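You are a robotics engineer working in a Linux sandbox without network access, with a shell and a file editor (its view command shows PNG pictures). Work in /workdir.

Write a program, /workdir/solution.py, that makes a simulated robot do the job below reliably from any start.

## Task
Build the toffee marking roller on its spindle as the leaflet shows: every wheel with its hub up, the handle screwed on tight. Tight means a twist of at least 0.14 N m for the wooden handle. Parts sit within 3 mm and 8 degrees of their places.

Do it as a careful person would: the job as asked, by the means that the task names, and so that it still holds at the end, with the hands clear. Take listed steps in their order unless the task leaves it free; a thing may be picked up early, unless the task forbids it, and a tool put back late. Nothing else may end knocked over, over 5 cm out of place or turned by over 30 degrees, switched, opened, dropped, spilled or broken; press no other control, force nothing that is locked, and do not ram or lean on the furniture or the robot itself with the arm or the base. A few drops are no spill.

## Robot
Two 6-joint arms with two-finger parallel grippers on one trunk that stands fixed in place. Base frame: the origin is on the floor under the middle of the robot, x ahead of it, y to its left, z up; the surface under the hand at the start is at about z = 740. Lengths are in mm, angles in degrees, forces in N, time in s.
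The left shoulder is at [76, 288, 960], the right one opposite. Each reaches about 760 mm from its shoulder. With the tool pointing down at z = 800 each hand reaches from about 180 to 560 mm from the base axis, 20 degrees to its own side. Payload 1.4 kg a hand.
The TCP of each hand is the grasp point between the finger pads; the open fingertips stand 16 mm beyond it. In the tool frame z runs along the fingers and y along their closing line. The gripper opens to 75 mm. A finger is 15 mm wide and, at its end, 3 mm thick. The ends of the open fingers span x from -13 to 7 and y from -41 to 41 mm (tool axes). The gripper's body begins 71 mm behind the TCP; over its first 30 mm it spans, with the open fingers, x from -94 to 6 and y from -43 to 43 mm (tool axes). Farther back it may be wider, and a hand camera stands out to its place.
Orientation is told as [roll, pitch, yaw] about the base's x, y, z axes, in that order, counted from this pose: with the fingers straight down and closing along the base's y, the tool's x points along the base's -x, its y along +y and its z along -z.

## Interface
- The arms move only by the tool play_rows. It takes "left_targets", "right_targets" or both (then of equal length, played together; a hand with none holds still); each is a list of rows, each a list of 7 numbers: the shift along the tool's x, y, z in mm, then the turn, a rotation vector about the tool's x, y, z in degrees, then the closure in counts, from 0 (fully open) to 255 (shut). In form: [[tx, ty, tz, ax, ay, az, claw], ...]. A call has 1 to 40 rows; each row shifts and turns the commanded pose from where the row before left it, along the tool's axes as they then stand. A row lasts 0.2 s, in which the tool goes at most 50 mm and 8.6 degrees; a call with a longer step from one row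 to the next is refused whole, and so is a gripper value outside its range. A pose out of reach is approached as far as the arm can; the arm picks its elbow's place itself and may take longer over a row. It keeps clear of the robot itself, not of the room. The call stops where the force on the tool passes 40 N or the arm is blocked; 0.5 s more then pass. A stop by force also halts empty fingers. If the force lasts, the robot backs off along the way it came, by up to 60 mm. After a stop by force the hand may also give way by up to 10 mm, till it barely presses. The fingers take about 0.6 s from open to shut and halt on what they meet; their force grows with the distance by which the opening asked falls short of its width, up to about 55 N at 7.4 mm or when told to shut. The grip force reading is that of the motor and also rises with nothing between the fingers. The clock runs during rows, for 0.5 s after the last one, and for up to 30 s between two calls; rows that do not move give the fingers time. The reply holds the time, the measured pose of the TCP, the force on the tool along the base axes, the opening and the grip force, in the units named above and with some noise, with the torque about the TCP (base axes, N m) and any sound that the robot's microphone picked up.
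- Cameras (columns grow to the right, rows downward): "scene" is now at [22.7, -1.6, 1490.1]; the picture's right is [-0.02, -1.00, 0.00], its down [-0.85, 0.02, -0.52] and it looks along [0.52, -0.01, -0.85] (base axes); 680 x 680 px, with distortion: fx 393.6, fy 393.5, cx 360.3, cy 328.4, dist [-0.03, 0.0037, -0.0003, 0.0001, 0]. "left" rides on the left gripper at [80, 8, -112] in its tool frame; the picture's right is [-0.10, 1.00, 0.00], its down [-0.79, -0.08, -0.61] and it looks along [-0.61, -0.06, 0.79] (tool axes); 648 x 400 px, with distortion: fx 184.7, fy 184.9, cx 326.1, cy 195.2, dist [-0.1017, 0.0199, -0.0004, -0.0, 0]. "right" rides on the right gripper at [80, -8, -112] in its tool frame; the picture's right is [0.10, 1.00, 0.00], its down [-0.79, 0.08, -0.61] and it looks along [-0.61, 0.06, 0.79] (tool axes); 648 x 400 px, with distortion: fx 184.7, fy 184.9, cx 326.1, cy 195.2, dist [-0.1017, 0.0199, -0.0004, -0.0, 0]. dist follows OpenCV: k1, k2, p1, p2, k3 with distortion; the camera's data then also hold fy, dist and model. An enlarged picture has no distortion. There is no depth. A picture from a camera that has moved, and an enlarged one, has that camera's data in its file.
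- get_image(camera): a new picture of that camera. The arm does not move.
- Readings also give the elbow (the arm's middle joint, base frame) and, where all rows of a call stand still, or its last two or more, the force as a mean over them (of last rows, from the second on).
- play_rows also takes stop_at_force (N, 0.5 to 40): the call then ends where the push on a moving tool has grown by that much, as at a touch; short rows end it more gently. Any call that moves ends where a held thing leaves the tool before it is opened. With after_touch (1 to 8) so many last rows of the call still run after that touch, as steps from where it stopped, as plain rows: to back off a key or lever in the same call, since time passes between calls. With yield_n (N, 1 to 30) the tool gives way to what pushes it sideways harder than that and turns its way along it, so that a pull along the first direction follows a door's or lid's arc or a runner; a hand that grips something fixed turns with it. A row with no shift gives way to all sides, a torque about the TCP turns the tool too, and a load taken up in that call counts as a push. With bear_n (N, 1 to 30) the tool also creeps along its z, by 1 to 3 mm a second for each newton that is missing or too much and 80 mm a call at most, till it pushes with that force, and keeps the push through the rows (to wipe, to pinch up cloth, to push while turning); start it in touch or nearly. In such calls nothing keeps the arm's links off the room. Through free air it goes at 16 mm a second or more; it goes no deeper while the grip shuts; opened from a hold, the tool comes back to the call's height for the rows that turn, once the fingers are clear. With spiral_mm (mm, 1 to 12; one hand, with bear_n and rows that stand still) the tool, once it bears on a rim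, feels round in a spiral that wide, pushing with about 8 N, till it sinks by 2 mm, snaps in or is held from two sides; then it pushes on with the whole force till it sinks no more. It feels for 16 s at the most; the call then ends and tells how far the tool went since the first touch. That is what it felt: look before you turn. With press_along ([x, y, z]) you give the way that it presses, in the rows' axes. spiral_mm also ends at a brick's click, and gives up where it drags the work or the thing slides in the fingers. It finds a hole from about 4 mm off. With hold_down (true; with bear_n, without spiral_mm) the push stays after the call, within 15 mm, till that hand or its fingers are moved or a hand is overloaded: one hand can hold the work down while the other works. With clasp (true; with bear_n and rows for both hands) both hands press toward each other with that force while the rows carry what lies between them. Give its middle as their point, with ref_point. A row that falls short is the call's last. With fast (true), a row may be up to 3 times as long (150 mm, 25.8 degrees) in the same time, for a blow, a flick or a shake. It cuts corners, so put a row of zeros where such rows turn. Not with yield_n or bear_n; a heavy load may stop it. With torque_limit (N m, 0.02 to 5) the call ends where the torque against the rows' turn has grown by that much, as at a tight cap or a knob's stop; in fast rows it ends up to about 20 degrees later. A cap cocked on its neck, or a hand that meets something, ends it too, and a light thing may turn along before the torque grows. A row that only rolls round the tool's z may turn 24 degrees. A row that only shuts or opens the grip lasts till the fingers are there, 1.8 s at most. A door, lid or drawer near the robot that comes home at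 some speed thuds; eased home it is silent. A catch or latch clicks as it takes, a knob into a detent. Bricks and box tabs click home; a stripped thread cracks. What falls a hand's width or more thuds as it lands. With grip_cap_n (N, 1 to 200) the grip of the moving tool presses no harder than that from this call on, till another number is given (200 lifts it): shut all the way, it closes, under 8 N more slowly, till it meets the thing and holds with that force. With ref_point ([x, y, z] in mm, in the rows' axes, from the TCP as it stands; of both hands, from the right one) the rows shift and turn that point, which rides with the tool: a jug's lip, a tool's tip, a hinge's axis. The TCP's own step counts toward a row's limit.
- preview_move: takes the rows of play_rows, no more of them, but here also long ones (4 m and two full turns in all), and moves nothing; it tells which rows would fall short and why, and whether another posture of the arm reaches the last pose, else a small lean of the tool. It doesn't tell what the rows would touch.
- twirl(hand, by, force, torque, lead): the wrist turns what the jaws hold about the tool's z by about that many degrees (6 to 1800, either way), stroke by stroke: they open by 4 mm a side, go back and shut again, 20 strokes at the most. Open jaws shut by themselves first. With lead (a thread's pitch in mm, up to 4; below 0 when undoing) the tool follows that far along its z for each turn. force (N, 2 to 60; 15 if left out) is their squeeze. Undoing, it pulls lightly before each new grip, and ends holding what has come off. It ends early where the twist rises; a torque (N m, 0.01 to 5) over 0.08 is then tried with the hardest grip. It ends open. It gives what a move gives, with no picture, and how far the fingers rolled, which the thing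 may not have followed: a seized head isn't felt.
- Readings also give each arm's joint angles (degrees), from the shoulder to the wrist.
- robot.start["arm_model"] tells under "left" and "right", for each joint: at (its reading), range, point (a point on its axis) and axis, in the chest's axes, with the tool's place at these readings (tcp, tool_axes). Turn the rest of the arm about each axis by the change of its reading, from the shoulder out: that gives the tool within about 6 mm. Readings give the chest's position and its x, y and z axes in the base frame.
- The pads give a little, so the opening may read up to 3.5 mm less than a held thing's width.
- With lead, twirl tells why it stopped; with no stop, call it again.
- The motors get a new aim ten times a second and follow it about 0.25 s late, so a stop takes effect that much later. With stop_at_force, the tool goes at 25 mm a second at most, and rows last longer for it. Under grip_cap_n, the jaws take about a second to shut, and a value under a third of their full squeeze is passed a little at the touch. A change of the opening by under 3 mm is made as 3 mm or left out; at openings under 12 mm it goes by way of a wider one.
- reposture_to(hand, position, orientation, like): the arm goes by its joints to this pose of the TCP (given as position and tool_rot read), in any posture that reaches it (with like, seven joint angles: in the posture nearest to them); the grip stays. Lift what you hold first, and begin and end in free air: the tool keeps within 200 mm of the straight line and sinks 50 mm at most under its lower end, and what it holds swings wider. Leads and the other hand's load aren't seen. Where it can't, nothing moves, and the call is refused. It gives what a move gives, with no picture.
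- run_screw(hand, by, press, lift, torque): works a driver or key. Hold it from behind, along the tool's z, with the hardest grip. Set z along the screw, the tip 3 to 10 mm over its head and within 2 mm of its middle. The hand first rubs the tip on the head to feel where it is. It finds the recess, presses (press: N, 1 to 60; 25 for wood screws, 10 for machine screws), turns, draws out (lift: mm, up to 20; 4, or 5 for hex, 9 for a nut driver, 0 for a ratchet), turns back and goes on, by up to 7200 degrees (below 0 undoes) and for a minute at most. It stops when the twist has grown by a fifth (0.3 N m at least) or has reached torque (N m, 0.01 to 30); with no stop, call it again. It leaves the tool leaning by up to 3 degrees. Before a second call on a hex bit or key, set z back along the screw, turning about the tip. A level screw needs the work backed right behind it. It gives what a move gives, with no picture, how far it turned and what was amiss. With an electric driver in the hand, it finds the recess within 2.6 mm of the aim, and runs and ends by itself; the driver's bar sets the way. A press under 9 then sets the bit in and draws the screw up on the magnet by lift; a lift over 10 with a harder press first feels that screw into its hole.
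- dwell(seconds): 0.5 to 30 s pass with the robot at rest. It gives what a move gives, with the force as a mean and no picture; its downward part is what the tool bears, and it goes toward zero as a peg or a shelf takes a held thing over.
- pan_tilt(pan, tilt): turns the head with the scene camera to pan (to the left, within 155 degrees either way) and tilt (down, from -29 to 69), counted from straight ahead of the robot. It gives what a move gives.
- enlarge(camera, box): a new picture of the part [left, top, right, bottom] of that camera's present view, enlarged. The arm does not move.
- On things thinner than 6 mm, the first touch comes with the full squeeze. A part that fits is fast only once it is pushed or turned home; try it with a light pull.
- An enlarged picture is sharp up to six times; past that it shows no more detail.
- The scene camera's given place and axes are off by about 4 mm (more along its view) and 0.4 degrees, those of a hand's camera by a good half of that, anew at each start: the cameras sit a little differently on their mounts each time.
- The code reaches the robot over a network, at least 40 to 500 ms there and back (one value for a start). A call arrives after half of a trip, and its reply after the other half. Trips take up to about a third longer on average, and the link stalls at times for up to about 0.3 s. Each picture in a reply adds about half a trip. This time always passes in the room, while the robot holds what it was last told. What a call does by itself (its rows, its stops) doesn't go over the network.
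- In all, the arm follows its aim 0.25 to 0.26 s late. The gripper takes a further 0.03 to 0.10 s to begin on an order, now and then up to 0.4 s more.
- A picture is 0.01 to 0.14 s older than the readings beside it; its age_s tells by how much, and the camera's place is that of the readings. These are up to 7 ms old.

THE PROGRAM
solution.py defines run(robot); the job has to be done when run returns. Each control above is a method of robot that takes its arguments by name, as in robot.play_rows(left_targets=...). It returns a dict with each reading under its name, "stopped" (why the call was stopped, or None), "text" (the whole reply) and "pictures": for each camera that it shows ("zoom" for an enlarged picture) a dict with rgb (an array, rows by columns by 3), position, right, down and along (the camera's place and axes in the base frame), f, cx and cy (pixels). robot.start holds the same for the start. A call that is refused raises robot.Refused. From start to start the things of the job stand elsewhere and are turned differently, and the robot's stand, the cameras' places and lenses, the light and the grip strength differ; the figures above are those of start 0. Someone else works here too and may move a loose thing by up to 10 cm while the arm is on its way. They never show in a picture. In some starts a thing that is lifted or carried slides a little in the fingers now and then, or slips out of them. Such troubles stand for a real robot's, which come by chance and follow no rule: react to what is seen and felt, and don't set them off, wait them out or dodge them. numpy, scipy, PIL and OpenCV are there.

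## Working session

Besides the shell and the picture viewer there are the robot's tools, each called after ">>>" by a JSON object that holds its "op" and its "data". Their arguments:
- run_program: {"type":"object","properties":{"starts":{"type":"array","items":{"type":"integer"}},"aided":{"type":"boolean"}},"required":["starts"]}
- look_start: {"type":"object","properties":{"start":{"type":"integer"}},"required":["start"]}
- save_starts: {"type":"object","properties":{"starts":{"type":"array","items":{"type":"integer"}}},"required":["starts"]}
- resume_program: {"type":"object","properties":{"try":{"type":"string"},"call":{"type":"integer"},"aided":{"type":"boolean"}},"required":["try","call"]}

Start 0 reads:
time: 0.0
left_position: [244.4, 121.9, 1030.8]
left_tool_rot: [-0.8, -0.3, -0.9]
left_ft_force: [0.1, 0.4, -1.1]
left_ft_torque: [-0.01, -0.01, 0.01]
left_width: 75.0
left_finger_force: 0.1
left_joint angles: [37.8, 4.2, 0.0, 88.6, 86.4, 89.5, 36.9]
left_elbow: [90.9, 275.8, 1223.0]
right_position: [398.2, -303.4, 883.3]
right_tool_rot: [-0.6, -0.6, 0.7]
right_ft_force: [0.0, -0.7, -0.5]
right_ft_torque: [-0.02, -0.03, -0.03]
right_width: 75.0
right_finger_force: 0.2
right_joint angles: [-0.2, 26.6, 0.0, 93.8, 59.0, 90.6, -0.9]
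right_elbow: [198.0, -300.0, 1195.9]
chest position: [-0.0, -0.1, 960.0]
chest axes: [[1.0, 0.0, 0.0], [0.0, 1.0, 0.0], [0.0, 0.0, 1.0]]
head pan, tilt: [-1.4, 58.7]
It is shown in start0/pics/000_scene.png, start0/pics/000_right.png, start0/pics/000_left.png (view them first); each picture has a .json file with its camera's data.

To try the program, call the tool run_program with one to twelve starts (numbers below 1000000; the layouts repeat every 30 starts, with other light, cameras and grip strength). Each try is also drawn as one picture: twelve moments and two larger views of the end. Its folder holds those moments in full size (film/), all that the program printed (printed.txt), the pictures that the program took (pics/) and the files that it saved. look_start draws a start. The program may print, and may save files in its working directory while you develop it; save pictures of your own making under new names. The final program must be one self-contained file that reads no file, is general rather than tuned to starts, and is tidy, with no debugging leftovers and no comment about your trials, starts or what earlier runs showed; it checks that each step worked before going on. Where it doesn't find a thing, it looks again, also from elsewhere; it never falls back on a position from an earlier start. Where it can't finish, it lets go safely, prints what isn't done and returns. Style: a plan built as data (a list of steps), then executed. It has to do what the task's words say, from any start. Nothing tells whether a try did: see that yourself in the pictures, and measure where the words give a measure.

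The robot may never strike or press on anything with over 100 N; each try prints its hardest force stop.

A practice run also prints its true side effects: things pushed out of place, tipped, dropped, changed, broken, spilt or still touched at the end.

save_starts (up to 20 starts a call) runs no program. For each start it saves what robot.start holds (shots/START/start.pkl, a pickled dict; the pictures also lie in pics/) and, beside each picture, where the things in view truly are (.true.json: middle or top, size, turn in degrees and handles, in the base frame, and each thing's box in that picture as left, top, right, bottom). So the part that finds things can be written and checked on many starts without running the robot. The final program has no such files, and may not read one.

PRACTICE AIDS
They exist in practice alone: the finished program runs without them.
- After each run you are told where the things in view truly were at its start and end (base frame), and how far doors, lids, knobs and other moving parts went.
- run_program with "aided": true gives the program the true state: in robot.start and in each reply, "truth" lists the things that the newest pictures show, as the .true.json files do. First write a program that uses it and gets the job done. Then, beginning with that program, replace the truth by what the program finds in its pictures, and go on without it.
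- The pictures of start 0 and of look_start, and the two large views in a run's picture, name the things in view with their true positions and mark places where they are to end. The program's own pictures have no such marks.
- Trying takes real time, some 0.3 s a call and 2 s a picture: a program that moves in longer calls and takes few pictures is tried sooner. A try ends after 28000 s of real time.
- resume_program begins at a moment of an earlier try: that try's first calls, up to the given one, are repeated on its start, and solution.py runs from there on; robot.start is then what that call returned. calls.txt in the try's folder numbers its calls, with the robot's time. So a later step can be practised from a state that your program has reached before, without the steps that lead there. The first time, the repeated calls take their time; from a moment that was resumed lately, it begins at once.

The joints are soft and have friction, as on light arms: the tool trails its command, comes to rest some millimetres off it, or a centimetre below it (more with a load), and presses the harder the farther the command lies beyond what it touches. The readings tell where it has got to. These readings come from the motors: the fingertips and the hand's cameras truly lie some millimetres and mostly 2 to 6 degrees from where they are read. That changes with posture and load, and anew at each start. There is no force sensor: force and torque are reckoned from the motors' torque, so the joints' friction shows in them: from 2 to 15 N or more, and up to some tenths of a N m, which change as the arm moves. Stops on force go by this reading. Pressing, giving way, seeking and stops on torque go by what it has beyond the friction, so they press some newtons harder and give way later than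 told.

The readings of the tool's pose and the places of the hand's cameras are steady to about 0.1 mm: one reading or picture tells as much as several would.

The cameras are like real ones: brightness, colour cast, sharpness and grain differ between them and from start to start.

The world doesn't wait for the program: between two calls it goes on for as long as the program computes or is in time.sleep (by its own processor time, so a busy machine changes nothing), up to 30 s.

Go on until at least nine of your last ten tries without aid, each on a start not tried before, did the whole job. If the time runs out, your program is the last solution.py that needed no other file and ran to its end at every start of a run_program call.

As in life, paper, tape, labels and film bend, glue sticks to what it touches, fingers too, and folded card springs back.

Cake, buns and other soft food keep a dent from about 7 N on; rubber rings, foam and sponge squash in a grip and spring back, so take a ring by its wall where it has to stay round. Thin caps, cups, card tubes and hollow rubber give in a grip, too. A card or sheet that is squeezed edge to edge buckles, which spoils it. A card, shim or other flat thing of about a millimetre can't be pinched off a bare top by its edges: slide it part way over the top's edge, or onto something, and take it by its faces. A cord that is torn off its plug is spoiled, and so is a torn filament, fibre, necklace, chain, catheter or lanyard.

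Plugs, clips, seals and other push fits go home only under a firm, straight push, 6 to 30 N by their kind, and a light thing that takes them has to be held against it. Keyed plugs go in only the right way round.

```bash
cd /workdir; ls -laR . | head -50; cat start0/pics/*.json; nproc; python3 -c "import cv2, scipy, numpy; print(cv2.__version__, scipy.__version__, numpy.__version__)"
```

```text
.:
total 16
drwxr-xr-x  4 agent agent 4096 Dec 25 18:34 .
drwxr-xr-x 22 root  root  4096 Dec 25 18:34 ..
drwxr-xr-x  2 agent agent 4096 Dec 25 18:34 pics
drwxr-xr-x  3 agent agent 4096 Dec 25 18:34 start0

./pics:
total 8
drwxr-xr-x 2 agent agent 4096 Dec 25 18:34 .
drwxr-xr-x 4 agent agent 4096 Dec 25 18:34 ..

./start0:
total 12
drwxr-xr-x 3 agent agent 4096 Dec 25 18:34 .
drwxr-xr-x 4 agent agent 4096 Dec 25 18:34 ..
drwxr-xr-x 2 agent agent 4096 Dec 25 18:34 pics

./start0/pics:
total 1316
drwxr-xr-x 2 agent agent   4096 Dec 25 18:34 .
drwxr-xr-x 3 agent agent   4096 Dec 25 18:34 ..
-rw-r--r-- 1 agent agent    275 Jan  1  1970 000_left.json
-rw-r--r-- 1 agent agent 369856 Jan  1  1970 000_left.png
-rw-r--r-- 1 agent agent    272 Jan  1  1970 000_right.json
-rw-r--r-- 1 agent agent 318941 Jan  1  1970 000_right.png
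-rw-r--r-- 1 agent agent    270 Jan  1  1970 000_scene.json
-rw-r--r-- 1 agent agent 633461 Jan  1  1970 000_scene.png
{"position": [164.9, 131.8, 1142.9], "right": [0.1128, 0.9936, -0.0147], "down": [0.7818, -0.0796, 0.6185], "along": [0.6133, -0.0813, -0.7857], "f": 184.7, "cx": 326.1, "cy": 195.2, "fy": 184.9, "dist": [-0.1017, 0.0199, -0.0004, -0.0, 0], "model": "radial", "age_s": 0.028}{"position": [316.4, -311.1, 995.8], "right": [-0.1091, 0.9939, -0.0122], "down": [0.779, 0.0931, 0.6201], "along": [0.6175, 0.0582, -0.7844], "f": 184.7, "cx": 326.1, "cy": 195.2, "fy": 184.9, "dist": [-0.1017, 0.0199, -0.0004, -0.0, 0], "model": "radial", "age_s": 0.03}{"position": [22.7, -1.6, 1490.1], "right": [-0.0242, -0.9997, 0.0], "down": [-0.8539, 0.0206, -0.52], "along": [0.5199, -0.0126, -0.8542], "f": 393.6, "cx": 360.3, "cy": 328.4, "fy": 393.5, "dist": [-0.03, 0.0037, -0.0003, 0.0001, 0], "model": "radial", "age_s": 0.046}2
4.12.0 1.16.1 2.3.5
```

View /workdir/start0/pics/000_scene.png

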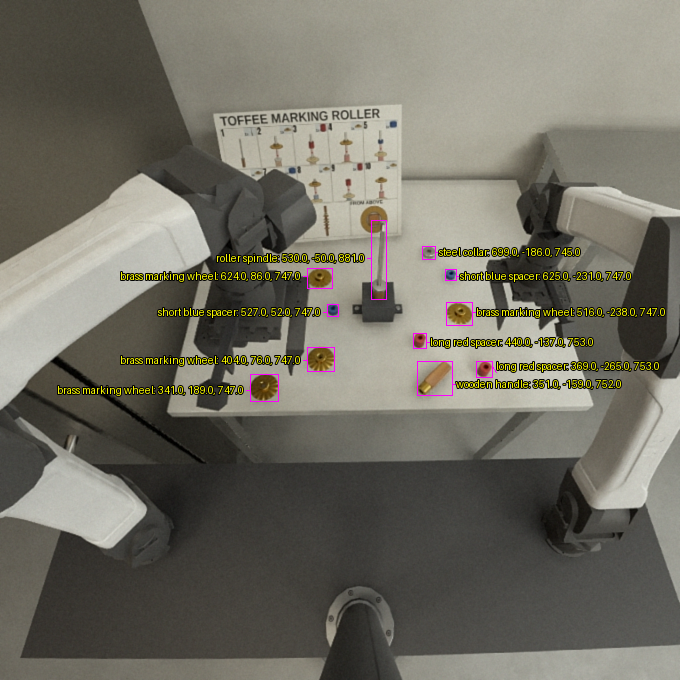

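View /workdir/start0/pics/000_right.png

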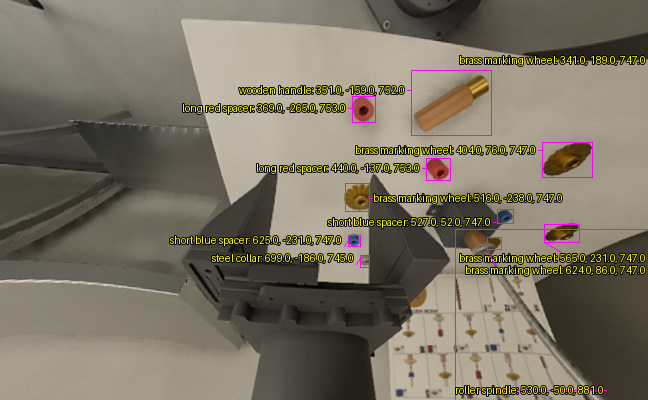

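View /workdir/start0/pics/000_left.png

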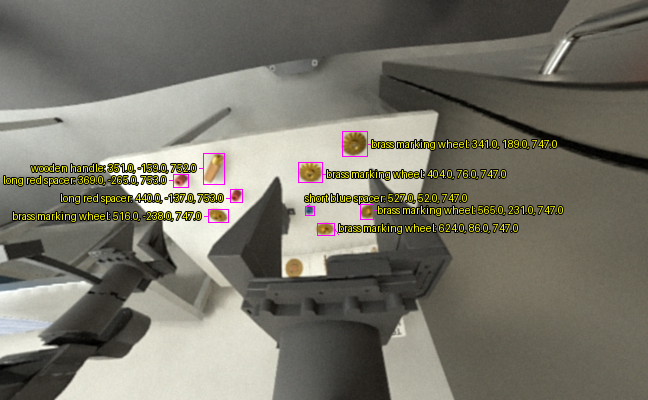

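>>> {"op": "save_starts", "data": {"starts": [0,1,2,3,4,5,6,7,8,9,10,11,12,13,14,15,16,17,18,19]}}

```text
shots/0: start.pkl, pics/000_scene.true.json, pics/000_right.true.json, pics/000_left.true.json
shots/1: start.pkl, pics/000_scene.true.json, pics/000_right.true.json, pics/000_left.true.json
shots/2: start.pkl, pics/000_scene.true.json, pics/000_right.true.json, pics/000_left.true.json
shots/3: start.pkl, pics/000_scene.true.json, pics/000_right.true.json, pics/000_left.true.json
shots/4: start.pkl, pics/000_scene.true.json, pics/000_right.true.json, pics/000_left.true.json
shots/5: start.pkl, pics/000_scene.true.json, pics/000_right.true.json, pics/000_left.true.json
shots/6: start.pkl, pics/000_scene.true.json, pics/000_right.true.json, pics/000_left.true.json
shots/7: start.pkl, pics/000_scene.true.json, pics/000_right.true.json, pics/000_left.true.json
shots/8: start.pkl, pics/000_scene.true.json, pics/000_right.true.json, pics/000_left.true.json
shots/9: start.pkl, pics/000_scene.true.json, pics/000_right.true.json, pics/000_left.true.json
shots/10: start.pkl, pics/000_scene.true.json, pics/000_right.true.json, pics/000_left.true.json
shots/11: start.pkl, pics/000_scene.true.json, pics/000_right.true.json, pics/000_left.true.json
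shots/12: start.pkl, pics/000_scene.true.json, pics/000_right.true.json, pics/000_left.true.json
shots/13: start.pkl, pics/000_scene.true.json, pics/000_right.true.json, pics/000_left.true.json
shots/14: start.pkl, pics/000_scene.true.json, pics/000_right.true.json, pics/000_left.true.json
shots/15: start.pkl, pics/000_scene.true.json, pics/000_right.true.json, pics/000_left.true.json
shots/16: start.pkl, pics/000_scene.true.json, pics/000_right.true.json, pics/000_left.true.json
shots/17: start.pkl, pics/000_scene.true.json, pics/000_right.true.json, pics/000_left.true.json
shots/18: start.pkl, pics/000_scene.true.json, pics/000_right.true.json, pics/000_left.true.json
shots/19: start.pkl, pics/000_scene.true.json, pics/000_right.true.json, pics/000_left.true.json
```

>>> {"op": "look_start", "data": {"start": 1}}

```text
time: 0.0
left_position: [400.1, 302.1, 883.2]
left_tool_rot: [0.4, -1.1, -0.9]
left_ft_force: [-0.2, 0.5, -0.6]
left_ft_torque: [0.01, -0.02, 0.01]
left_width: 75.0
left_finger_force: 0.0
left_joint angles: [-0.1, 26.5, 0.0, 93.8, 58.5, 90.4, -1.0]
left_elbow: [198.0, 300.0, 1196.0]
right_position: [398.9, -305.9, 882.9]
right_tool_rot: [-1.1, -0.8, 0.6]
right_ft_force: [-0.4, 1.4, -0.4]
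right_ft_torque: [-0.02, 0.0, 0.0]
right_width: 75.0
right_finger_force: 0.0
right_joint angles: [-0.4, 26.5, 0.0, 94.0, 58.7, 91.1, -0.9]
right_elbow: [198.1, -301.0, 1196.1]
chest position: [-0.0, -0.2, 960.1]
chest axes: [[1.0, 0.0, 0.0], [0.0, 1.0, 0.0], [0.0, 0.0, 1.0]]
head pan, tilt: [6.5, 68.8]
pictures: runs/002_start1/pics/000_scene.png, runs/002_start1/pics/000_right.png, runs/002_start1/pics/000_left.png
```

>>> {"op": "save_starts", "data": {"starts": [20,21,22,23,24,25,26,27,28,29]}}

```text
shots/20: start.pkl, pics/000_scene.true.json, pics/000_right.true.json, pics/000_left.true.json
shots/21: start.pkl, pics/000_scene.true.json, pics/000_right.true.json, pics/000_left.true.json
shots/22: start.pkl, pics/000_scene.true.json, pics/000_right.true.json, pics/000_left.true.json
shots/23: start.pkl, pics/000_scene.true.json, pics/000_right.true.json, pics/000_left.true.json
shots/24: start.pkl, pics/000_scene.true.json, pics/000_right.true.json, pics/000_left.true.json
shots/25: start.pkl, pics/000_scene.true.json, pics/000_right.true.json, pics/000_left.true.json
shots/26: start.pkl, pics/000_scene.true.json, pics/000_right.true.json, pics/000_left.true.json
shots/27: start.pkl, pics/000_scene.true.json, pics/000_right.true.json, pics/000_left.true.json
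shots/28: start.pkl, pics/000_scene.true.json, pics/000_right.true.json, pics/000_left.true.json
shots/29: start.pkl, pics/000_scene.true.json, pics/000_right.true.json, pics/000_left.true.json
```

```bash
cd /workdir; cat shots/0/pics/000_scene.true.json; echo; ls shots/0/pics; python3 -c "
import pickle
s=pickle.load(open('shots/0/start.pkl','rb'))
for k,v in s.items():
    if k=='pictures':
        for c,p in v.items(): print(c,{a:(b if a!='rgb' else b.shape) for a,b in p.items()})
    else: print(k,repr(v))
"
```

```text
{"time_s": 0.0, "things": [{"name": "brass marking wheel", "centre": [404.0, 76.0, 747.0], "size": [58.0, 55.0, 14.0], "yaw": -44.0, "tilt": 0, "foot_top_z": [740.0, 754.0], "box": [307, 347, 334, 371]}, {"name": "long red spacer", "centre": [369.0, -265.0, 753.0], "size": [24.0, 23.0, 26.0], "yaw": -95.0, "tilt": 0, "foot_top_z": [740.0, 766.0], "box": [476, 361, 492, 377]}, {"name": "brass marking wheel", "centre": [341.0, 189.0, 747.0], "size": [58.0, 55.0, 14.0], "yaw": 127.0, "tilt": 0, "foot_top_z": [740.0, 754.0], "box": [250, 374, 278, 401]}, {"name": "short blue spacer", "centre": [625.0, -231.0, 747.0], "size": [24.0, 23.0, 14.0], "yaw": -19.0, "tilt": 0, "foot_top_z": [740.0, 754.0], "box": [445, 269, 456, 280]}, {"name": "brass marking wheel", "centre": [516.0, -238.0, 747.0], "size": [58.0, 55.0, 14.0], "yaw": -44.0, "tilt": 0, "foot_top_z": [740.0, 754.0], "box": [446, 302, 472, 325]}, {"name": "short blue spacer", "centre": [527.0, 52.0, 747.0], "size": [24.0, 23.0, 14.0], "yaw": -118.0, "tilt": 0, "foot_top_z": [740.0, 754.0], "box": [327, 304, 338, 316]}, {"name": "brass marking wheel", "centre": [565.0, 231.0, 747.0], "size": [58.0, 55.0, 14.0], "yaw": 149.0, "tilt": 0, "foot_top_z": [740.0, 754.0]}, {"name": "long red spacer", "centre":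 [440.0, -137.0, 753.0], "size": [24.0, 23.0, 26.0], "yaw": -33.0, "tilt": 0, "foot_top_z": [740.0, 766.0], "box": [413, 333, 426, 348]}, {"name": "brass marking wheel", "centre": [624.0, 86.0, 747.0], "size": [58.0, 55.0, 14.0], "yaw": 55.0, "tilt": 0, "foot_top_z": [740.0, 754.0], "box": [307, 268, 332, 288]}, {"name": "steel collar", "centre": [699.0, -186.0, 745.0], "size": [32.0, 30.0, 11.0], "yaw": -147.0, "tilt": 0, "foot_top_z": [740.0, 751.0], "box": [422, 246, 435, 259]}, {"name": "wooden handle", "centre": [351.0, -159.0, 752.0], "size": [24.0, 24.0, 82.0], "yaw": 133.0, "tilt": 90, "foot_top_z": [740.0, 764.0], "box": [417, 361, 452, 395]}, {"name": "roller spindle", "centre": [530.0, -50.0, 881.0], "size": [32.0, 32.0, 258.0], "yaw": -90.0, "tilt": 0, "foot_top_z": [752.0, 1010.0], "box": [371, 220, 386, 299]}]}
000_left.json
000_left.png
000_left.true.json
000_right.json
000_right.png
000_right.true.json
000_scene.json
000_scene.png
000_scene.true.json
stopped None
text 'time: 0.0\nleft_position: [244.4, 121.9, 1030.8]\nleft_tool_rot: [-0.8, -0.3, -0.9]\nleft_ft_force: [0.1, 0.4, -1.1]\nleft_ft_torque: [-0.01, -0.01, 0.01]\nleft_width: 75.0\nleft_finger_force: 0.1\nleft_joint angles: [37.8, 4.2, 0.0, 88.6, 86.4, 89.5, 36.9]\nleft_elbow: [90.9, 275.8, 1223.0]\nright_position: [398.2, -303.4, 883.3]\nright_tool_rot: [-0.6, -0.6, 0.7]\nright_ft_force: [0.0, -0.7, -0.5]\nright_ft_torque: [-0.02, -0.03, -0.03]\nright_width: 75.0\nright_finger_force: 0.2\nright_joint angles: [-0.2, 26.6, 0.0, 93.8, 59.0, 90.6, -0.9]\nright_elbow: [198.0, -300.0, 1195.9]\nchest position: [-0.0, -0.1, 960.0]\nchest axes: [[1.0, 0.0, 0.0], [0.0, 1.0, 0.0], [0.0, 0.0, 1.0]]\nhead pan, tilt: [-1.4, 58.7]'
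time 0.0
left_position [244.4, 121.9, 1030.8]
left_tool_rot [-0.8, -0.3, -0.9]
left_ft_force [0.1, 0.4, -1.1]
left_ft_torque [-0.01, -0.01, 0.01]
left_width 75.0
left_finger_force 0.1
left_joint angles [37.8, 4.2, 0.0, 88.6, 86.4, 89.5, 36.9]
left_elbow [90.9, 275.8, 1223.0]
right_position [398.2, -303.4, 883.3]
right_tool_rot [-0.6, -0.6, 0.7]
right_ft_force [0.0, -0.7, -0.5]
right_ft_torque [-0.02, -0.03, -0.03]
right_width 75.0
right_finger_force 0.2
right_joint angles [-0.2, 26.6, 0.0, 93.8, 59.0, 90.6, -0.9]
right_elbow [198.0, -300.0, 1195.9]
chest position [-0.0, -0.1, 960.0]
chest axes [[1.0, 0.0, 0.0], [0.0, 1.0, 0.0], [0.0, 0.0, 1.0]]
head pan, tilt [-1.4, 58.7]
scene {'position': array([  22.7,   -1.6, 1490.1]), 'right': array([-0.0242, -0.9997,  0.    ]), 'down': array([-0.8539,  0.0206, -0.52  ]), 'along': array([ 0.5199, -0.0126, -0.8542]), 'f': 393.6, 'cx': 360.3, 'cy': 328.4, 'fy': 393.5, 'dist': array([-0.03  ,  0.0037, -0.0003,  0.0001,  0.    ]), 'model': 'radial', 'age_s': 0.046, 'rgb': (680, 680, 3)}
right {'position': array([ 316.4, -311.1,  995.8]), 'right': array([-0.1091,  0.9939, -0.0122]), 'down': array([0.779 , 0.0931, 0.6201]), 'along': array([ 0.6175,  0.0582, -0.7844]), 'f': 184.7, 'cx': 326.1, 'cy': 195.2, 'fy': 184.9, 'dist': array([-0.1017,  0.0199, -0.0004, -0.    ,  0.    ]), 'model': 'radial', 'age_s': 0.03, 'rgb': (400, 648, 3)}
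left {'position': array([ 164.9,  131.8, 1142.9]), 'right': array([ 0.1128,  0.9936, -0.0147]), 'down': array([ 0.7818, -0.0796,  0.6185]), 'along': array([ 0.6133, -0.0813, -0.7857]), 'f': 184.7, 'cx': 326.1, 'cy': 195.2, 'fy': 184.9, 'dist': array([-0.1017,  0.0199, -0.0004, -0.    ,  0.    ]), 'model': 'radial', 'age_s': 0.028, 'rgb': (400, 648, 3)}
arm_model {'left': {'at': [37.8, 4.18, 0.0, 88.62, 86.43, 89.54, 36.94], 'range': [[-148.0, 173.0], [-88.0, 118.0], [0.0, 0.0], [2.0, 175.0], [-88.0, 88.0], [2.0, 178.0], [-118.0, 118.0]], 'point': [[60.0, 300.0, -40.9], [75.8, 287.7, 0.0], [75.8, 287.7, 0.0], [91.0, 275.9, 263.3], [286.7, 124.2, 311.3], [318.7, 99.4, 237.8], [287.7, 123.1, 202.0]], 'axis': [[0.0, 0.0, -1.0], [0.6129, 0.7902, 0.0], [0.0, 0.0, 0.0], [0.6129, 0.7902, 0.0], [0.6129, 0.7902, 0.0], [0.7901, -0.6128, 0.0136], [-0.0058, 0.0147, 0.9999]], 'slides': [False, False, False, False, False, False, False], 'tcp': [244.4, 121.8, 70.8], 'tool_axes': [[-0.9999, 0.015, -0.006], [0.0151, 0.9998, -0.0146], [0.0058, -0.0147, -0.9999]]}, 'right': {'at': [-0.18, 26.55, 0.0, 93.82, 59.0, 90.59, -0.87], 'range': [[-148.0, 173.0], [-88.0, 118.0], [0.0, 0.0], [2.0, 175.0], [-88.0, 88.0], [2.0, 178.0], [-118.0, 118.0]], 'point': [[60.0, -300.0, -40.9], [80.0, -300.0, 0.0], [80.0, -300.0, 0.0], [198.0, -300.4, 236.2], [439.7, -301.2, 164.1], [480.0, -301.3, 90.5], [440.9, -301.5, 54.8]], 'axis': [[0.0, 0.0, 1.0], [0.0031, 1.0, 0.0], [0.0, 0.0, 0.0], [0.0031, 1.0, 0.0], [0.0031, 1.0, 0.0], [-0.9999, 0.0031, -0.0109], [0.0109, -0.0103, -0.9999]], 'slides': [False, False, False, False, False, False, False], 'tcp': [398.4, -303.4, -76.7], 'tool_axes': [[-0.9999, -0.012, -0.0108], [-0.0119, 0.9999, -0.0104], [0.0109, -0.0103, -0.9999]]}}
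```

View /workdir/runs/002_start1/pics/000_scene.png

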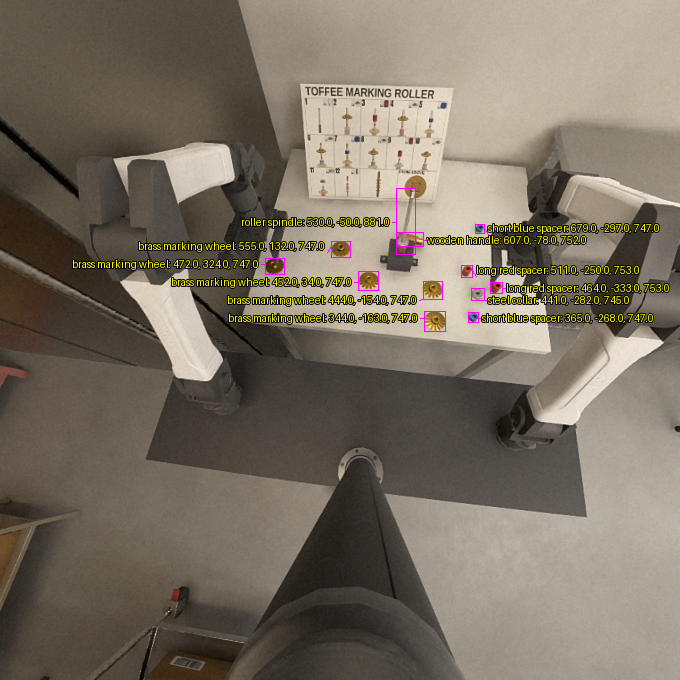

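```bash
cd /workdir; cat > /tmp/survey.py <<'E'
import json,pickle,glob
for i in range(30):
    s=pickle.load(open(f'shots/{i}/start.pkl','rb'))
    th={}
    for f in glob.glob(f'shots/{i}/pics/*.true.json'):
        for t in json.load(open(f))['things']:
            th[(t['name'],tuple(t['centre']))]=t
    print('==',i,s['left_position'],s['right_position'],s['head pan, tilt'],s['chest position'],s['pictures']['scene']['position'], s['pictures']['scene']['f'], s['pictures']['left']['f'],s['pictures']['left']['rgb'].shape)
    for k in sorted(th):
        t=th[k]
        print('   ',t['name'][:22].ljust(22),t['centre'],t['size'],t['yaw'],t['tilt'],t['foot_top_z'],{a:b for a,b in t.items() if a not in('name','centre','size','yaw','tilt','foot_top_z','box')})
E
python3 /tmp/survey.py > /tmp/survey.txt; head -70 /tmp/survey.txt; grep == /tmp/survey.txt; grep spindle /tmp/survey.txt; grep handle /tmp/survey.txt
```

```text
== 0 [244.4, 121.9, 1030.8] [398.2, -303.4, 883.3] [-1.4, 58.7] [-0.0, -0.1, 960.0] [  22.7   -1.6 1490.1] 393.6 184.7 (400, 648, 3)
    brass marking wheel    [341.0, 189.0, 747.0] [58.0, 55.0, 14.0] 127.0 0 [740.0, 754.0] {}
    brass marking wheel    [404.0, 76.0, 747.0] [58.0, 55.0, 14.0] -44.0 0 [740.0, 754.0] {}
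    brass marking wheel    [516.0, -238.0, 747.0] [58.0, 55.0, 14.0] -44.0 0 [740.0, 754.0] {}
    brass marking wheel    [565.0, 231.0, 747.0] [58.0, 55.0, 14.0] 149.0 0 [740.0, 754.0] {}
    brass marking wheel    [624.0, 86.0, 747.0] [58.0, 55.0, 14.0] 55.0 0 [740.0, 754.0] {}
    long red spacer        [369.0, -265.0, 753.0] [24.0, 23.0, 26.0] -95.0 0 [740.0, 766.0] {}
    long red spacer        [440.0, -137.0, 753.0] [24.0, 23.0, 26.0] -33.0 0 [740.0, 766.0] {}
    roller spindle         [530.0, -50.0, 881.0] [32.0, 32.0, 258.0] -90.0 0 [752.0, 1010.0] {}
    short blue spacer      [527.0, 52.0, 747.0] [24.0, 23.0, 14.0] -118.0 0 [740.0, 754.0] {}
    short blue spacer      [625.0, -231.0, 747.0] [24.0, 23.0, 14.0] -19.0 0 [740.0, 754.0] {}
    steel collar           [699.0, -186.0, 745.0] [32.0, 30.0, 11.0] -147.0 0 [740.0, 751.0] {}
    wooden handle          [351.0, -159.0, 752.0] [24.0, 24.0, 82.0] 133.0 90 [740.0, 764.0] {}
== 1 [400.1, 302.1, 883.2] [398.9, -305.9, 882.9] [6.5, 68.8] [-0.0, -0.2, 960.1] [  10.     6.4 1479. ] 288.0 184.7 (400, 648, 3)
    brass marking wheel    [344.0, -163.0, 747.0] [58.0, 55.0, 14.0] 127.0 0 [740.0, 754.0] {}
    brass marking wheel    [444.0, -154.0, 747.0] [58.0, 55.0, 14.0] -138.0 0 [740.0, 754.0] {}
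    brass marking wheel    [452.0, 34.0, 747.0] [58.0, 55.0, 14.0] 57.0 0 [740.0, 754.0] {}
    brass marking wheel    [472.0, 324.0, 747.0] [58.0, 55.0, 14.0] 118.0 0 [740.0, 754.0] {}
    brass marking wheel    [555.0, 132.0, 747.0] [58.0, 55.0, 14.0] -131.0 0 [740.0, 754.0] {}
    long red spacer        [464.0, -333.0, 753.0] [24.0, 23.0, 26.0] -137.0 0 [740.0, 766.0] {}
    long red spacer        [511.0, -250.0, 753.0] [24.0, 23.0, 26.0] -136.0 0 [740.0, 766.0] {}
    roller spindle         [530.0, -50.0, 881.0] [32.0, 32.0, 258.0] -90.0 0 [752.0, 1010.0] {}
    short blue spacer      [365.0, -268.0, 747.0] [24.0, 23.0, 14.0] -108.0 0 [740.0, 754.0] {}
    short blue spacer      [679.0, -297.0, 747.0] [24.0, 23.0, 14.0] -149.0 0 [740.0, 754.0] {}
    steel collar           [441.0, -282.0, 745.0] [32.0, 30.0, 11.0] -4.0 0 [740.0, 751.0] {}
    wooden handle          [607.0, -78.0, 752.0] [24.0, 24.0, 82.0] -101.0 90 [740.0, 764.0] {}
== 2 [249.4, 106.5, 1031.1] [397.7, -301.1, 883.1] [-1.2, 58.5] [-0.0, -0.1, 959.9] [ 2.2900e+01 -1.4000e+00  1.4902e+03] 383.9 184.7 (400, 648, 3)
    brass marking wheel    [370.0, -20.0, 747.0] [58.0, 55.0, 14.0] -138.0 0 [740.0, 754.0] {}
    brass marking wheel    [423.0, 212.0, 747.0] [58.0, 55.0, 14.0] -147.0 0 [740.0, 754.0] {}
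    brass marking wheel    [492.0, 322.0, 747.0] [58.0, 55.0, 14.0] 85.0 0 [740.0, 754.0] {}
    brass marking wheel    [598.0, 40.0, 747.0] [58.0, 55.0, 14.0] 0.0 0 [740.0, 754.0] {}
    brass marking wheel    [608.0, -121.0, 747.0] [58.0, 55.0, 14.0] 171.0 0 [740.0, 754.0] {}
    long red spacer        [421.0, -392.0, 753.0] [24.0, 23.0, 26.0] -126.0 0 [740.0, 766.0] {}
    long red spacer        [490.0, 33.0, 753.0] [24.0, 23.0, 26.0] 40.0 0 [740.0, 766.0] {}
    roller spindle         [530.0, -50.0, 881.0] [32.0, 32.0, 258.0] -90.0 0 [752.0, 1010.0] {}
    short blue spacer      [428.0, -110.0, 747.0] [24.0, 23.0, 14.0] 68.0 0 [740.0, 754.0] {}
    short blue spacer      [681.0, -58.0, 747.0] [24.0, 23.0, 14.0] 1.0 0 [740.0, 754.0] {}
    steel collar           [371.0, -252.0, 745.0] [32.0, 30.0, 11.0] -103.0 0 [740.0, 751.0] {}
    wooden handle          [516.0, -176.0, 752.0] [24.0, 24.0, 82.0] -100.0 90 [740.0, 764.0] {}
== 3 [240.1, 127.4, 1031.1] [393.3, -303.7, 884.4] [0.7, 60.5] [-0.0, -0.0, 960.0] [2.0600e+01 8.0000e-01 1.4878e+03] 366.5 184.7 (400, 648, 3)
    brass marking wheel    [338.0, 343.0, 747.0] [58.0, 55.0, 14.0] -129.0 0 [740.0, 754.0] {}
    brass marking wheel    [380.0, 23.0, 747.0] [58.0, 55.0, 14.0] 39.0 0 [740.0, 754.0] {}
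    brass marking wheel    [473.0, -118.0, 747.0] [58.0, 55.0, 14.0] -157.0 0 [740.0, 754.0] {}
    brass marking wheel    [530.0, 132.0, 747.0] [58.0, 55.0, 14.0] 92.0 0 [740.0, 754.0] {}
    brass marking wheel    [632.0, 73.0, 747.0] [58.0, 55.0, 14.0] 111.0 0 [740.0, 754.0] {}
    long red spacer        [315.0, -332.0, 753.0] [24.0, 23.0, 26.0] -39.0 0 [740.0, 766.0] {}
    long red spacer        [369.0, -212.0, 753.0] [24.0, 23.0, 26.0] 64.0 0 [740.0, 766.0] {}
    roller spindle         [480.0, 0.0, 881.0] [32.0, 32.0, 258.0] -90.0 0 [752.0, 1010.0] {}
    short blue spacer      [278.0, 45.0, 747.0] [24.0, 23.0, 14.0] -139.0 0 [740.0, 754.0] {}
    short blue spacer      [518.0, -192.0, 747.0] [24.0, 23.0, 14.0] 130.0 0 [740.0, 754.0] {}
    steel collar           [569.0, -35.0, 745.0] [32.0, 30.0, 11.0] 139.0 0 [740.0, 751.0] {}
    wooden handle          [347.0, -118.0, 752.0] [24.0, 24.0, 82.0] -22.0 90 [740.0, 764.0] {}
== 4 [247.0, 112.8, 1031.9] [272.0, -452.3, 1026.0] [-8.8, 60.3] [0.1, 0.1, 960.1] [  20.1  -10.2 1488.1] 291.1 184.7 (400, 648, 3)
    brass marking wheel    [345.0, -9.0, 747.0] [58.0, 55.0, 14.0] 157.0 0 [740.0, 754.0] {}
    brass marking wheel    [440.0, 254.0, 747.0] [58.0, 55.0, 14.0] 17.0 0 [740.0, 754.0] {}
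    brass marking wheel    [505.0, -179.0, 747.0] [58.0, 55.0, 14.0] 108.0 0 [740.0, 754.0] {}
    brass marking wheel    [543.0, 61.0, 747.0] [58.0, 55.0, 14.0] 64.0 0 [740.0, 754.0] {}
    brass marking wheel    [552.0, 246.0, 747.0] [58.0, 55.0, 14.0] 74.0 0 [740.0, 754.0] {}
    long red spacer        [368.0, -324.0, 753.0] [24.0, 23.0, 26.0] 99.0 0 [740.0, 766.0] {}
    long red spacer        [560.0, -353.0, 753.0] [24.0, 23.0, 26.0] -45.0 0 [740.0, 766.0] {}
    roller spindle         [530.0, -50.0, 881.0] [32.0, 32.0, 258.0] -90.0 0 [752.0, 1010.0] {}
    short blue spacer      [308.0, -299.0, 747.0] [24.0, 23.0, 14.0] 81.0 0 [740.0, 754.0] {}
    short blue spacer      [393.0, -241.0, 747.0] [24.0, 23.0, 14.0] 77.0 0 [740.0, 754.0] {}
    steel collar           [418.0, -41.0, 745.0] [32.0, 30.0, 11.0] -16.0 0 [740.0, 751.0] {}
    wooden handle          [415.0, -145.0, 752.0] [24.0, 24.0, 82.0] -40.0 90 [740.0, 764.0] {}
== 5 [290.7, 164.2, 1029.2] [397.9, -301.8, 882.4] [-4.7, 59.7] [0.1, 0.0, 960.0] [  21.4   -5.6 1488.8] 308.9 184.7 (400, 648, 3)
    brass marking wheel    [288.0, 210.0, 747.0] [58.0, 55.0, 14.0] -42.0 0 [740.0, 754.0] {}
    brass marking wheel    [431.0, 149.0, 747.0] [58.0, 55.0, 14.0] 139.0 0 [740.0, 754.0] {}
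    brass marking wheel    [440.0, 264.0, 747.0] [58.0, 55.0, 14.0] -28.0 0 [740.0, 754.0] {}
    brass marking wheel    [465.0, -108.0, 747.0] [58.0, 55.0, 14.0] -36.0 0 [740.0, 754.0] {}
== 0 [244.4, 121.9, 1030.8] [398.2, -303.4, 883.3] [-1.4, 58.7] [-0.0, -0.1, 960.0] [  22.7   -1.6 1490.1] 393.6 184.7 (400, 648, 3)
== 1 [400.1, 302.1, 883.2] [398.9, -305.9, 882.9] [6.5, 68.8] [-0.0, -0.2, 960.1] [  10.     6.4 1479. ] 288.0 184.7 (400, 648, 3)
== 2 [249.4, 106.5, 1031.1] [397.7, -301.1, 883.1] [-1.2, 58.5] [-0.0, -0.1, 959.9] [ 2.2900e+01 -1.4000e+00  1.4902e+03] 383.9 184.7 (400, 648, 3)
== 3 [240.1, 127.4, 1031.1] [393.3, -303.7, 884.4] [0.7, 60.5] [-0.0, -0.0, 960.0] [2.0600e+01 8.0000e-01 1.4878e+03] 366.5 184.7 (400, 648, 3)
== 4 [247.0, 112.8, 1031.9] [272.0, -452.3, 1026.0] [-8.8, 60.3] [0.1, 0.1, 960.1] [  20.1  -10.2 1488.1] 291.1 184.7 (400, 648, 3)
== 5 [290.7, 164.2, 1029.2] [397.9, -301.8, 882.4] [-4.7, 59.7] [0.1, 0.0, 960.0] [  21.4   -5.6 1488.8] 308.9 184.7 (400, 648, 3)
== 6 [285.0, 174.5, 1030.8] [398.7, -303.1, 883.3] [6.1, 52.8] [0.1, -0.1, 960.1] [  28.7    8.  1497.4] 345.0 184.7 (400, 648, 3)
== 7 [248.0, 112.7, 1031.5] [254.9, -474.9, 1030.2] [-5.8, 61.7] [0.0, 0.1, 959.9] [  18.9   -6.6 1486.5] 366.0 184.7 (400, 648, 3)
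== 8 [278.1, 191.0, 1030.1] [399.2, -300.5, 882.9] [2.0, 67.4] [-0.2, 0.1, 959.9] [  12.2    2.  1480.4] 376.6 184.7 (400, 648, 3)
== 9 [278.0, 186.0, 1030.5] [398.6, -304.7, 883.9] [3.5, 64.3] [0.1, 0.1, 960.0] [  16.     3.7 1483.6] 345.7 184.7 (400, 648, 3)
== 10 [281.1, 184.2, 1030.0] [253.2, -106.7, 1029.8] [-2.9, 60.3] [-0.0, 0.0, 960.1] [  20.9   -3.4 1488.1] 363.2 184.7 (400, 648, 3)
== 11 [303.6, 253.9, 1029.8] [399.7, -300.8, 883.3] [-0.3, 64.2] [-0.0, -0.0, 960.2] [ 1.6200e+01 -3.0000e-01  1.4838e+03] 382.9 184.7 (400, 648, 3)
== 12 [244.8, 117.9, 1030.7] [399.8, -304.4, 883.2] [5.3, 58.3] [0.1, 0.1, 959.9] [  22.9    6.3 1490.5] 291.8 184.7 (400, 648, 3)
== 13 [296.6, 259.3, 1030.4] [398.8, -301.5, 882.9] [7.6, 60.2] [-0.1, 0.1, 960.1] [  20.5    8.9 1488.3] 294.7 184.7 (400, 648, 3)
== 14 [275.5, 188.0, 1031.5] [399.8, -303.3, 883.9] [7.4, 63.2] [-0.1, 0.1, 960.2] [  16.9    8.2 1484.8] 304.9 184.7 (400, 648, 3)
== 15 [281.2, 179.1, 1031.5] [398.8, -295.1, 882.6] [6.5, 60.9] [-0.3, -0.1, 960.2] [  19.8    7.6 1487.4] 319.5 184.7 (400, 648, 3)
== 16 [290.6, 171.1, 1030.1] [399.2, -301.9, 883.6] [3.0, 56.1] [-0.1, -0.1, 960.0] [  25.6    3.7 1493.1] 297.6 184.7 (400, 648, 3)
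== 17 [241.8, 118.3, 1031.5] [398.3, -301.0, 882.8] [-4.4, 59.4] [-0.1, 0.1, 960.0] [  21.8   -5.2 1489.2] 301.3 184.7 (400, 648, 3)
== 18 [249.4, 112.3, 1030.4] [240.7, -125.3, 1031.5] [-1.6, 56.5] [-0.1, 0.0, 960.0] [  25.2   -2.  1492.7] 394.6 184.7 (400, 648, 3)
== 19 [315.2, 244.5, 1029.0] [399.0, -306.7, 883.3] [6.5, 68.8] [-0.1, 0.0, 959.9] [  10.     6.4 1479. ] 386.5 184.7 (400, 648, 3)
== 20 [293.1, 161.9, 1030.7] [271.3, -460.2, 1022.3] [-2.4, 55.7] [0.2, -0.1, 960.3] [  26.    -3.  1493.7] 388.0 184.7 (400, 648, 3)
== 21 [296.9, 266.9, 1030.3] [399.0, -303.5, 882.7] [0.0, 63.7] [0.1, 0.2, 960.0] [1.6800e+01 1.0000e-01 1.4843e+03] 367.3 184.7 (400, 648, 3)
== 22 [292.4, 272.8, 1030.2] [398.9, -303.8, 883.9] [9.2, 63.6] [-0.1, 0.0, 960.1] [  16.2   10.1 1484.4] 373.0 184.7 (400, 648, 3)
== 23 [251.3, 107.8, 1031.1] [273.8, -449.0, 1025.9] [-1.3, 57.9] [-0.0, -0.0, 960.2] [  23.7   -1.6 1491. ] 379.3 184.7 (400, 648, 3)
== 24 [312.9, 240.7, 1030.2] [398.1, -300.6, 882.8] [12.9, 65.4] [-0.0, -0.3, 960.1] [  13.3   13.6 1482.5] 356.7 184.7 (400, 648, 3)
== 25 [280.7, 181.1, 1030.2] [398.8, -306.1, 882.7] [0.0, 58.6] [0.1, 0.0, 959.9] [  23.    -0.  1490.2] 303.3 184.7 (400, 648, 3)
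== 26 [246.7, 127.7, 1031.9] [276.9, -444.1, 1025.0] [1.2, 58.8] [-0.0, -0.1, 959.8] [2.2600e+01 1.4000e+00 1.4899e+03] 307.2 184.7 (400, 648, 3)
== 27 [313.5, 242.8, 1029.6] [398.2, -301.5, 883.6] [0.9, 55.0] [0.0, -0.1, 960.0] [2.6800e+01 1.2000e+00 1.4946e+03] 386.5 184.7 (400, 648, 3)
== 28 [243.2, 118.8, 1033.2] [399.3, -303.2, 883.0] [-2.6, 57.6] [-0.0, -0.0, 960.0] [  23.9   -3.1 1491.4] 368.9 184.7 (400, 648, 3)
== 29 [308.8, 300.3, 1025.6] [260.1, -460.1, 1030.7] [-9.5, 54.4] [-0.2, -0.0, 960.0] [  26.4  -12.1 1495.4] 327.0 184.7 (400, 648, 3)
    roller spindle         [530.0, -50.0, 881.0] [32.0, 32.0, 258.0] -90.0 0 [752.0, 1010.0] {}
    roller spindle         [530.0, -50.0, 881.0] [32.0, 32.0, 258.0] -90.0 0 [752.0, 1010.0] {}
    roller spindle         [530.0, -50.0, 881.0] [32.0, 32.0, 258.0] -90.0 0 [752.0, 1010.0] {}
    roller spindle         [480.0, 0.0, 881.0] [32.0, 32.0, 258.0] -90.0 0 [752.0, 1010.0] {}
    roller spindle         [530.0, -50.0, 881.0] [32.0, 32.0, 258.0] -90.0 0 [752.0, 1010.0] {}
    roller spindle         [430.0, 0.0, 881.0] [32.0, 32.0, 258.0] -90.0 0 [752.0, 1010.0] {}
    roller spindle         [530.0, -50.0, 881.0] [32.0, 32.0, 258.0] -90.0 0 [752.0, 1010.0] {}
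    roller spindle         [530.0, -50.0, 881.0] [32.0, 32.0, 258.0] -90.0 0 [752.0, 1010.0] {}
    roller spindle         [480.0, 50.0, 881.0] [32.0, 32.0, 258.0] -90.0 0 [752.0, 1010.0] {}
    roller spindle         [380.0, 0.0, 881.0] [32.0, 32.0, 258.0] -90.0 0 [752.0, 1010.0] {}
    roller spindle         [480.0, 0.0, 881.0] [32.0, 32.0, 258.0] -90.0 0 [752.0, 1010.0] {}
    roller spindle         [430.0, 0.0, 881.0] [32.0, 32.0, 258.0] -90.0 0 [752.0, 1010.0] {}
    roller spindle         [530.0, -50.0, 881.0] [32.0, 32.0, 258.0] -90.0 0 [752.0, 1010.0] {}
    roller spindle         [480.0, 50.0, 881.0] [32.0, 32.0, 258.0] -90.0 0 [752.0, 1010.0] {}
    roller spindle         [380.0, 0.0, 881.0] [32.0, 32.0, 258.0] -90.0 0 [752.0, 1010.0] {}
    roller spindle         [480.0, 0.0, 881.0] [32.0, 32.0, 258.0] -90.0 0 [752.0, 1010.0] {}
    roller spindle         [580.0, 0.0, 881.0] [32.0, 32.0, 258.0] -90.0 0 [752.0, 1010.0] {}
    roller spindle         [530.0, -50.0, 881.0] [32.0, 32.0, 258.0] -90.0 0 [752.0, 1010.0] {}
    roller spindle         [580.0, -100.0, 881.0] [32.0, 32.0, 258.0] -90.0 0 [752.0, 1010.0] {}
    roller spindle         [430.0, 50.0, 881.0] [32.0, 32.0, 258.0] -90.0 0 [752.0, 1010.0] {}
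    roller spindle         [480.0, 0.0, 881.0] [32.0, 32.0, 258.0] -90.0 0 [752.0, 1010.0] {}
    roller spindle         [430.0, 0.0, 881.0] [32.0, 32.0, 258.0] -90.0 0 [752.0, 1010.0] {}
    roller spindle         [380.0, 0.0, 881.0] [32.0, 32.0, 258.0] -90.0 0 [752.0, 1010.0] {}
    roller spindle         [530.0, -50.0, 881.0] [32.0, 32.0, 258.0] -90.0 0 [752.0, 1010.0] {}
    roller spindle         [430.0, 50.0, 881.0] [32.0, 32.0, 258.0] -90.0 0 [752.0, 1010.0] {}
    roller spindle         [530.0, -50.0, 881.0] [32.0, 32.0, 258.0] -90.0 0 [752.0, 1010.0] {}
    roller spindle         [480.0, 0.0, 881.0] [32.0, 32.0, 258.0] -90.0 0 [752.0, 1010.0] {}
    roller spindle         [480.0, 50.0, 881.0] [32.0, 32.0, 258.0] -90.0 0 [752.0, 1010.0] {}
    roller spindle         [530.0, -50.0, 881.0] [32.0, 32.0, 258.0] -90.0 0 [752.0, 1010.0] {}
    wooden handle          [351.0, -159.0, 752.0] [24.0, 24.0, 82.0] 133.0 90 [740.0, 764.0] {}
    wooden handle          [607.0, -78.0, 752.0] [24.0, 24.0, 82.0] -101.0 90 [740.0, 764.0] {}
    wooden handle          [516.0, -176.0, 752.0] [24.0, 24.0, 82.0] -100.0 90 [740.0, 764.0] {}
    wooden handle          [347.0, -118.0, 752.0] [24.0, 24.0, 82.0] -22.0 90 [740.0, 764.0] {}
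    wooden handle          [415.0, -145.0, 752.0] [24.0, 24.0, 82.0] -40.0 90 [740.0, 764.0] {}
    wooden handle          [266.0, 40.0, 752.0] [24.0, 24.0, 82.0] 71.0 90 [740.0, 764.0] {}
    wooden handle          [365.0, -184.0, 752.0] [24.0, 24.0, 82.0] -97.0 90 [740.0, 764.0] {}
    wooden handle          [579.0, -359.0, 752.0] [24.0, 24.0, 82.0] 73.0 90 [740.0, 764.0] {}
    wooden handle          [375.0, -227.0, 752.0] [24.0, 24.0, 82.0] -163.0 90 [740.0, 764.0] {}
    wooden handle          [559.0, -262.0, 752.0] [24.0, 24.0, 82.0] 168.0 90 [740.0, 764.0] {}
    wooden handle          [391.0, -200.0, 752.0] [24.0, 24.0, 82.0] -137.0 90 [740.0, 764.0] {}
    wooden handle          [238.0, 138.0, 752.0] [24.0, 24.0, 82.0] 135.0 90 [740.0, 764.0] {}
    wooden handle          [511.0, -173.0, 752.0] [24.0, 24.0, 82.0] 86.0 90 [740.0, 764.0] {}
    wooden handle          [576.0, -147.0, 752.0] [24.0, 24.0, 82.0] -31.0 90 [740.0, 764.0] {}
    wooden handle          [488.0, -26.0, 752.0] [24.0, 24.0, 82.0] -50.0 90 [740.0, 764.0] {}
    wooden handle          [347.0, 8.0, 752.0] [24.0, 24.0, 82.0] 10.0 90 [740.0, 764.0] {}
    wooden handle          [421.0, -278.0, 752.0] [24.0, 24.0, 82.0] -18.0 90 [740.0, 764.0] {}
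    wooden handle          [574.0, -168.0, 752.0] [24.0, 24.0, 82.0] 78.0 90 [740.0, 764.0] {}
    wooden handle          [678.0, -230.0, 752.0] [24.0, 24.0, 82.0] -24.0 90 [740.0, 764.0] {}
    wooden handle          [443.0, -214.0, 752.0] [24.0, 24.0, 82.0] -168.0 90 [740.0, 764.0] {}
    wooden handle          [389.0, -357.0, 752.0] [24.0, 24.0, 82.0] 15.0 90 [740.0, 764.0] {}
    wooden handle          [454.0, -134.0, 752.0] [24.0, 24.0, 82.0] 79.0 90 [740.0, 764.0] {}
    wooden handle          [309.0, -111.0, 752.0] [24.0, 24.0, 82.0] 79.0 90 [740.0, 764.0] {}
    wooden handle          [332.0, -23.0, 752.0] [24.0, 24.0, 82.0] -106.0 90 [740.0, 764.0] {}
    wooden handle          [597.0, -74.0, 752.0] [24.0, 24.0, 82.0] 145.0 90 [740.0, 764.0] {}
    wooden handle          [414.0, -263.0, 752.0] [24.0, 24.0, 82.0] -37.0 90 [740.0, 764.0] {}
    wooden handle          [521.0, -261.0, 752.0] [24.0, 24.0, 82.0] 122.0 90 [740.0, 764.0] {}
    wooden handle          [361.0, 37.0, 752.0] [24.0, 24.0, 82.0] 17.0 90 [740.0, 764.0] {}
    wooden handle          [360.0, -212.0, 752.0] [24.0, 24.0, 82.0] -95.0 90 [740.0, 764.0] {}
    wooden handle          [428.0, -405.0, 752.0] [24.0, 24.0, 82.0] 19.0 90 [740.0, 764.0] {}
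```

```bash
cd /workdir; python3 -c "
import cv2,numpy as np
for part in range(2):
    ims=[cv2.imread(f'shots/{i}/pics/000_scene.png') for i in range(part*15,part*15+15)]
    ims=[cv2.resize(im[20:500,100:620],(400,369),interpolation=cv2.INTER_AREA) for im in ims]
    cv2.imwrite(f'/tmp/m{part}.png',np.vstack([np.hstack(ims[r*5:r*5+5]) for r in range(3)]))
"
```

```text
(no output)
```

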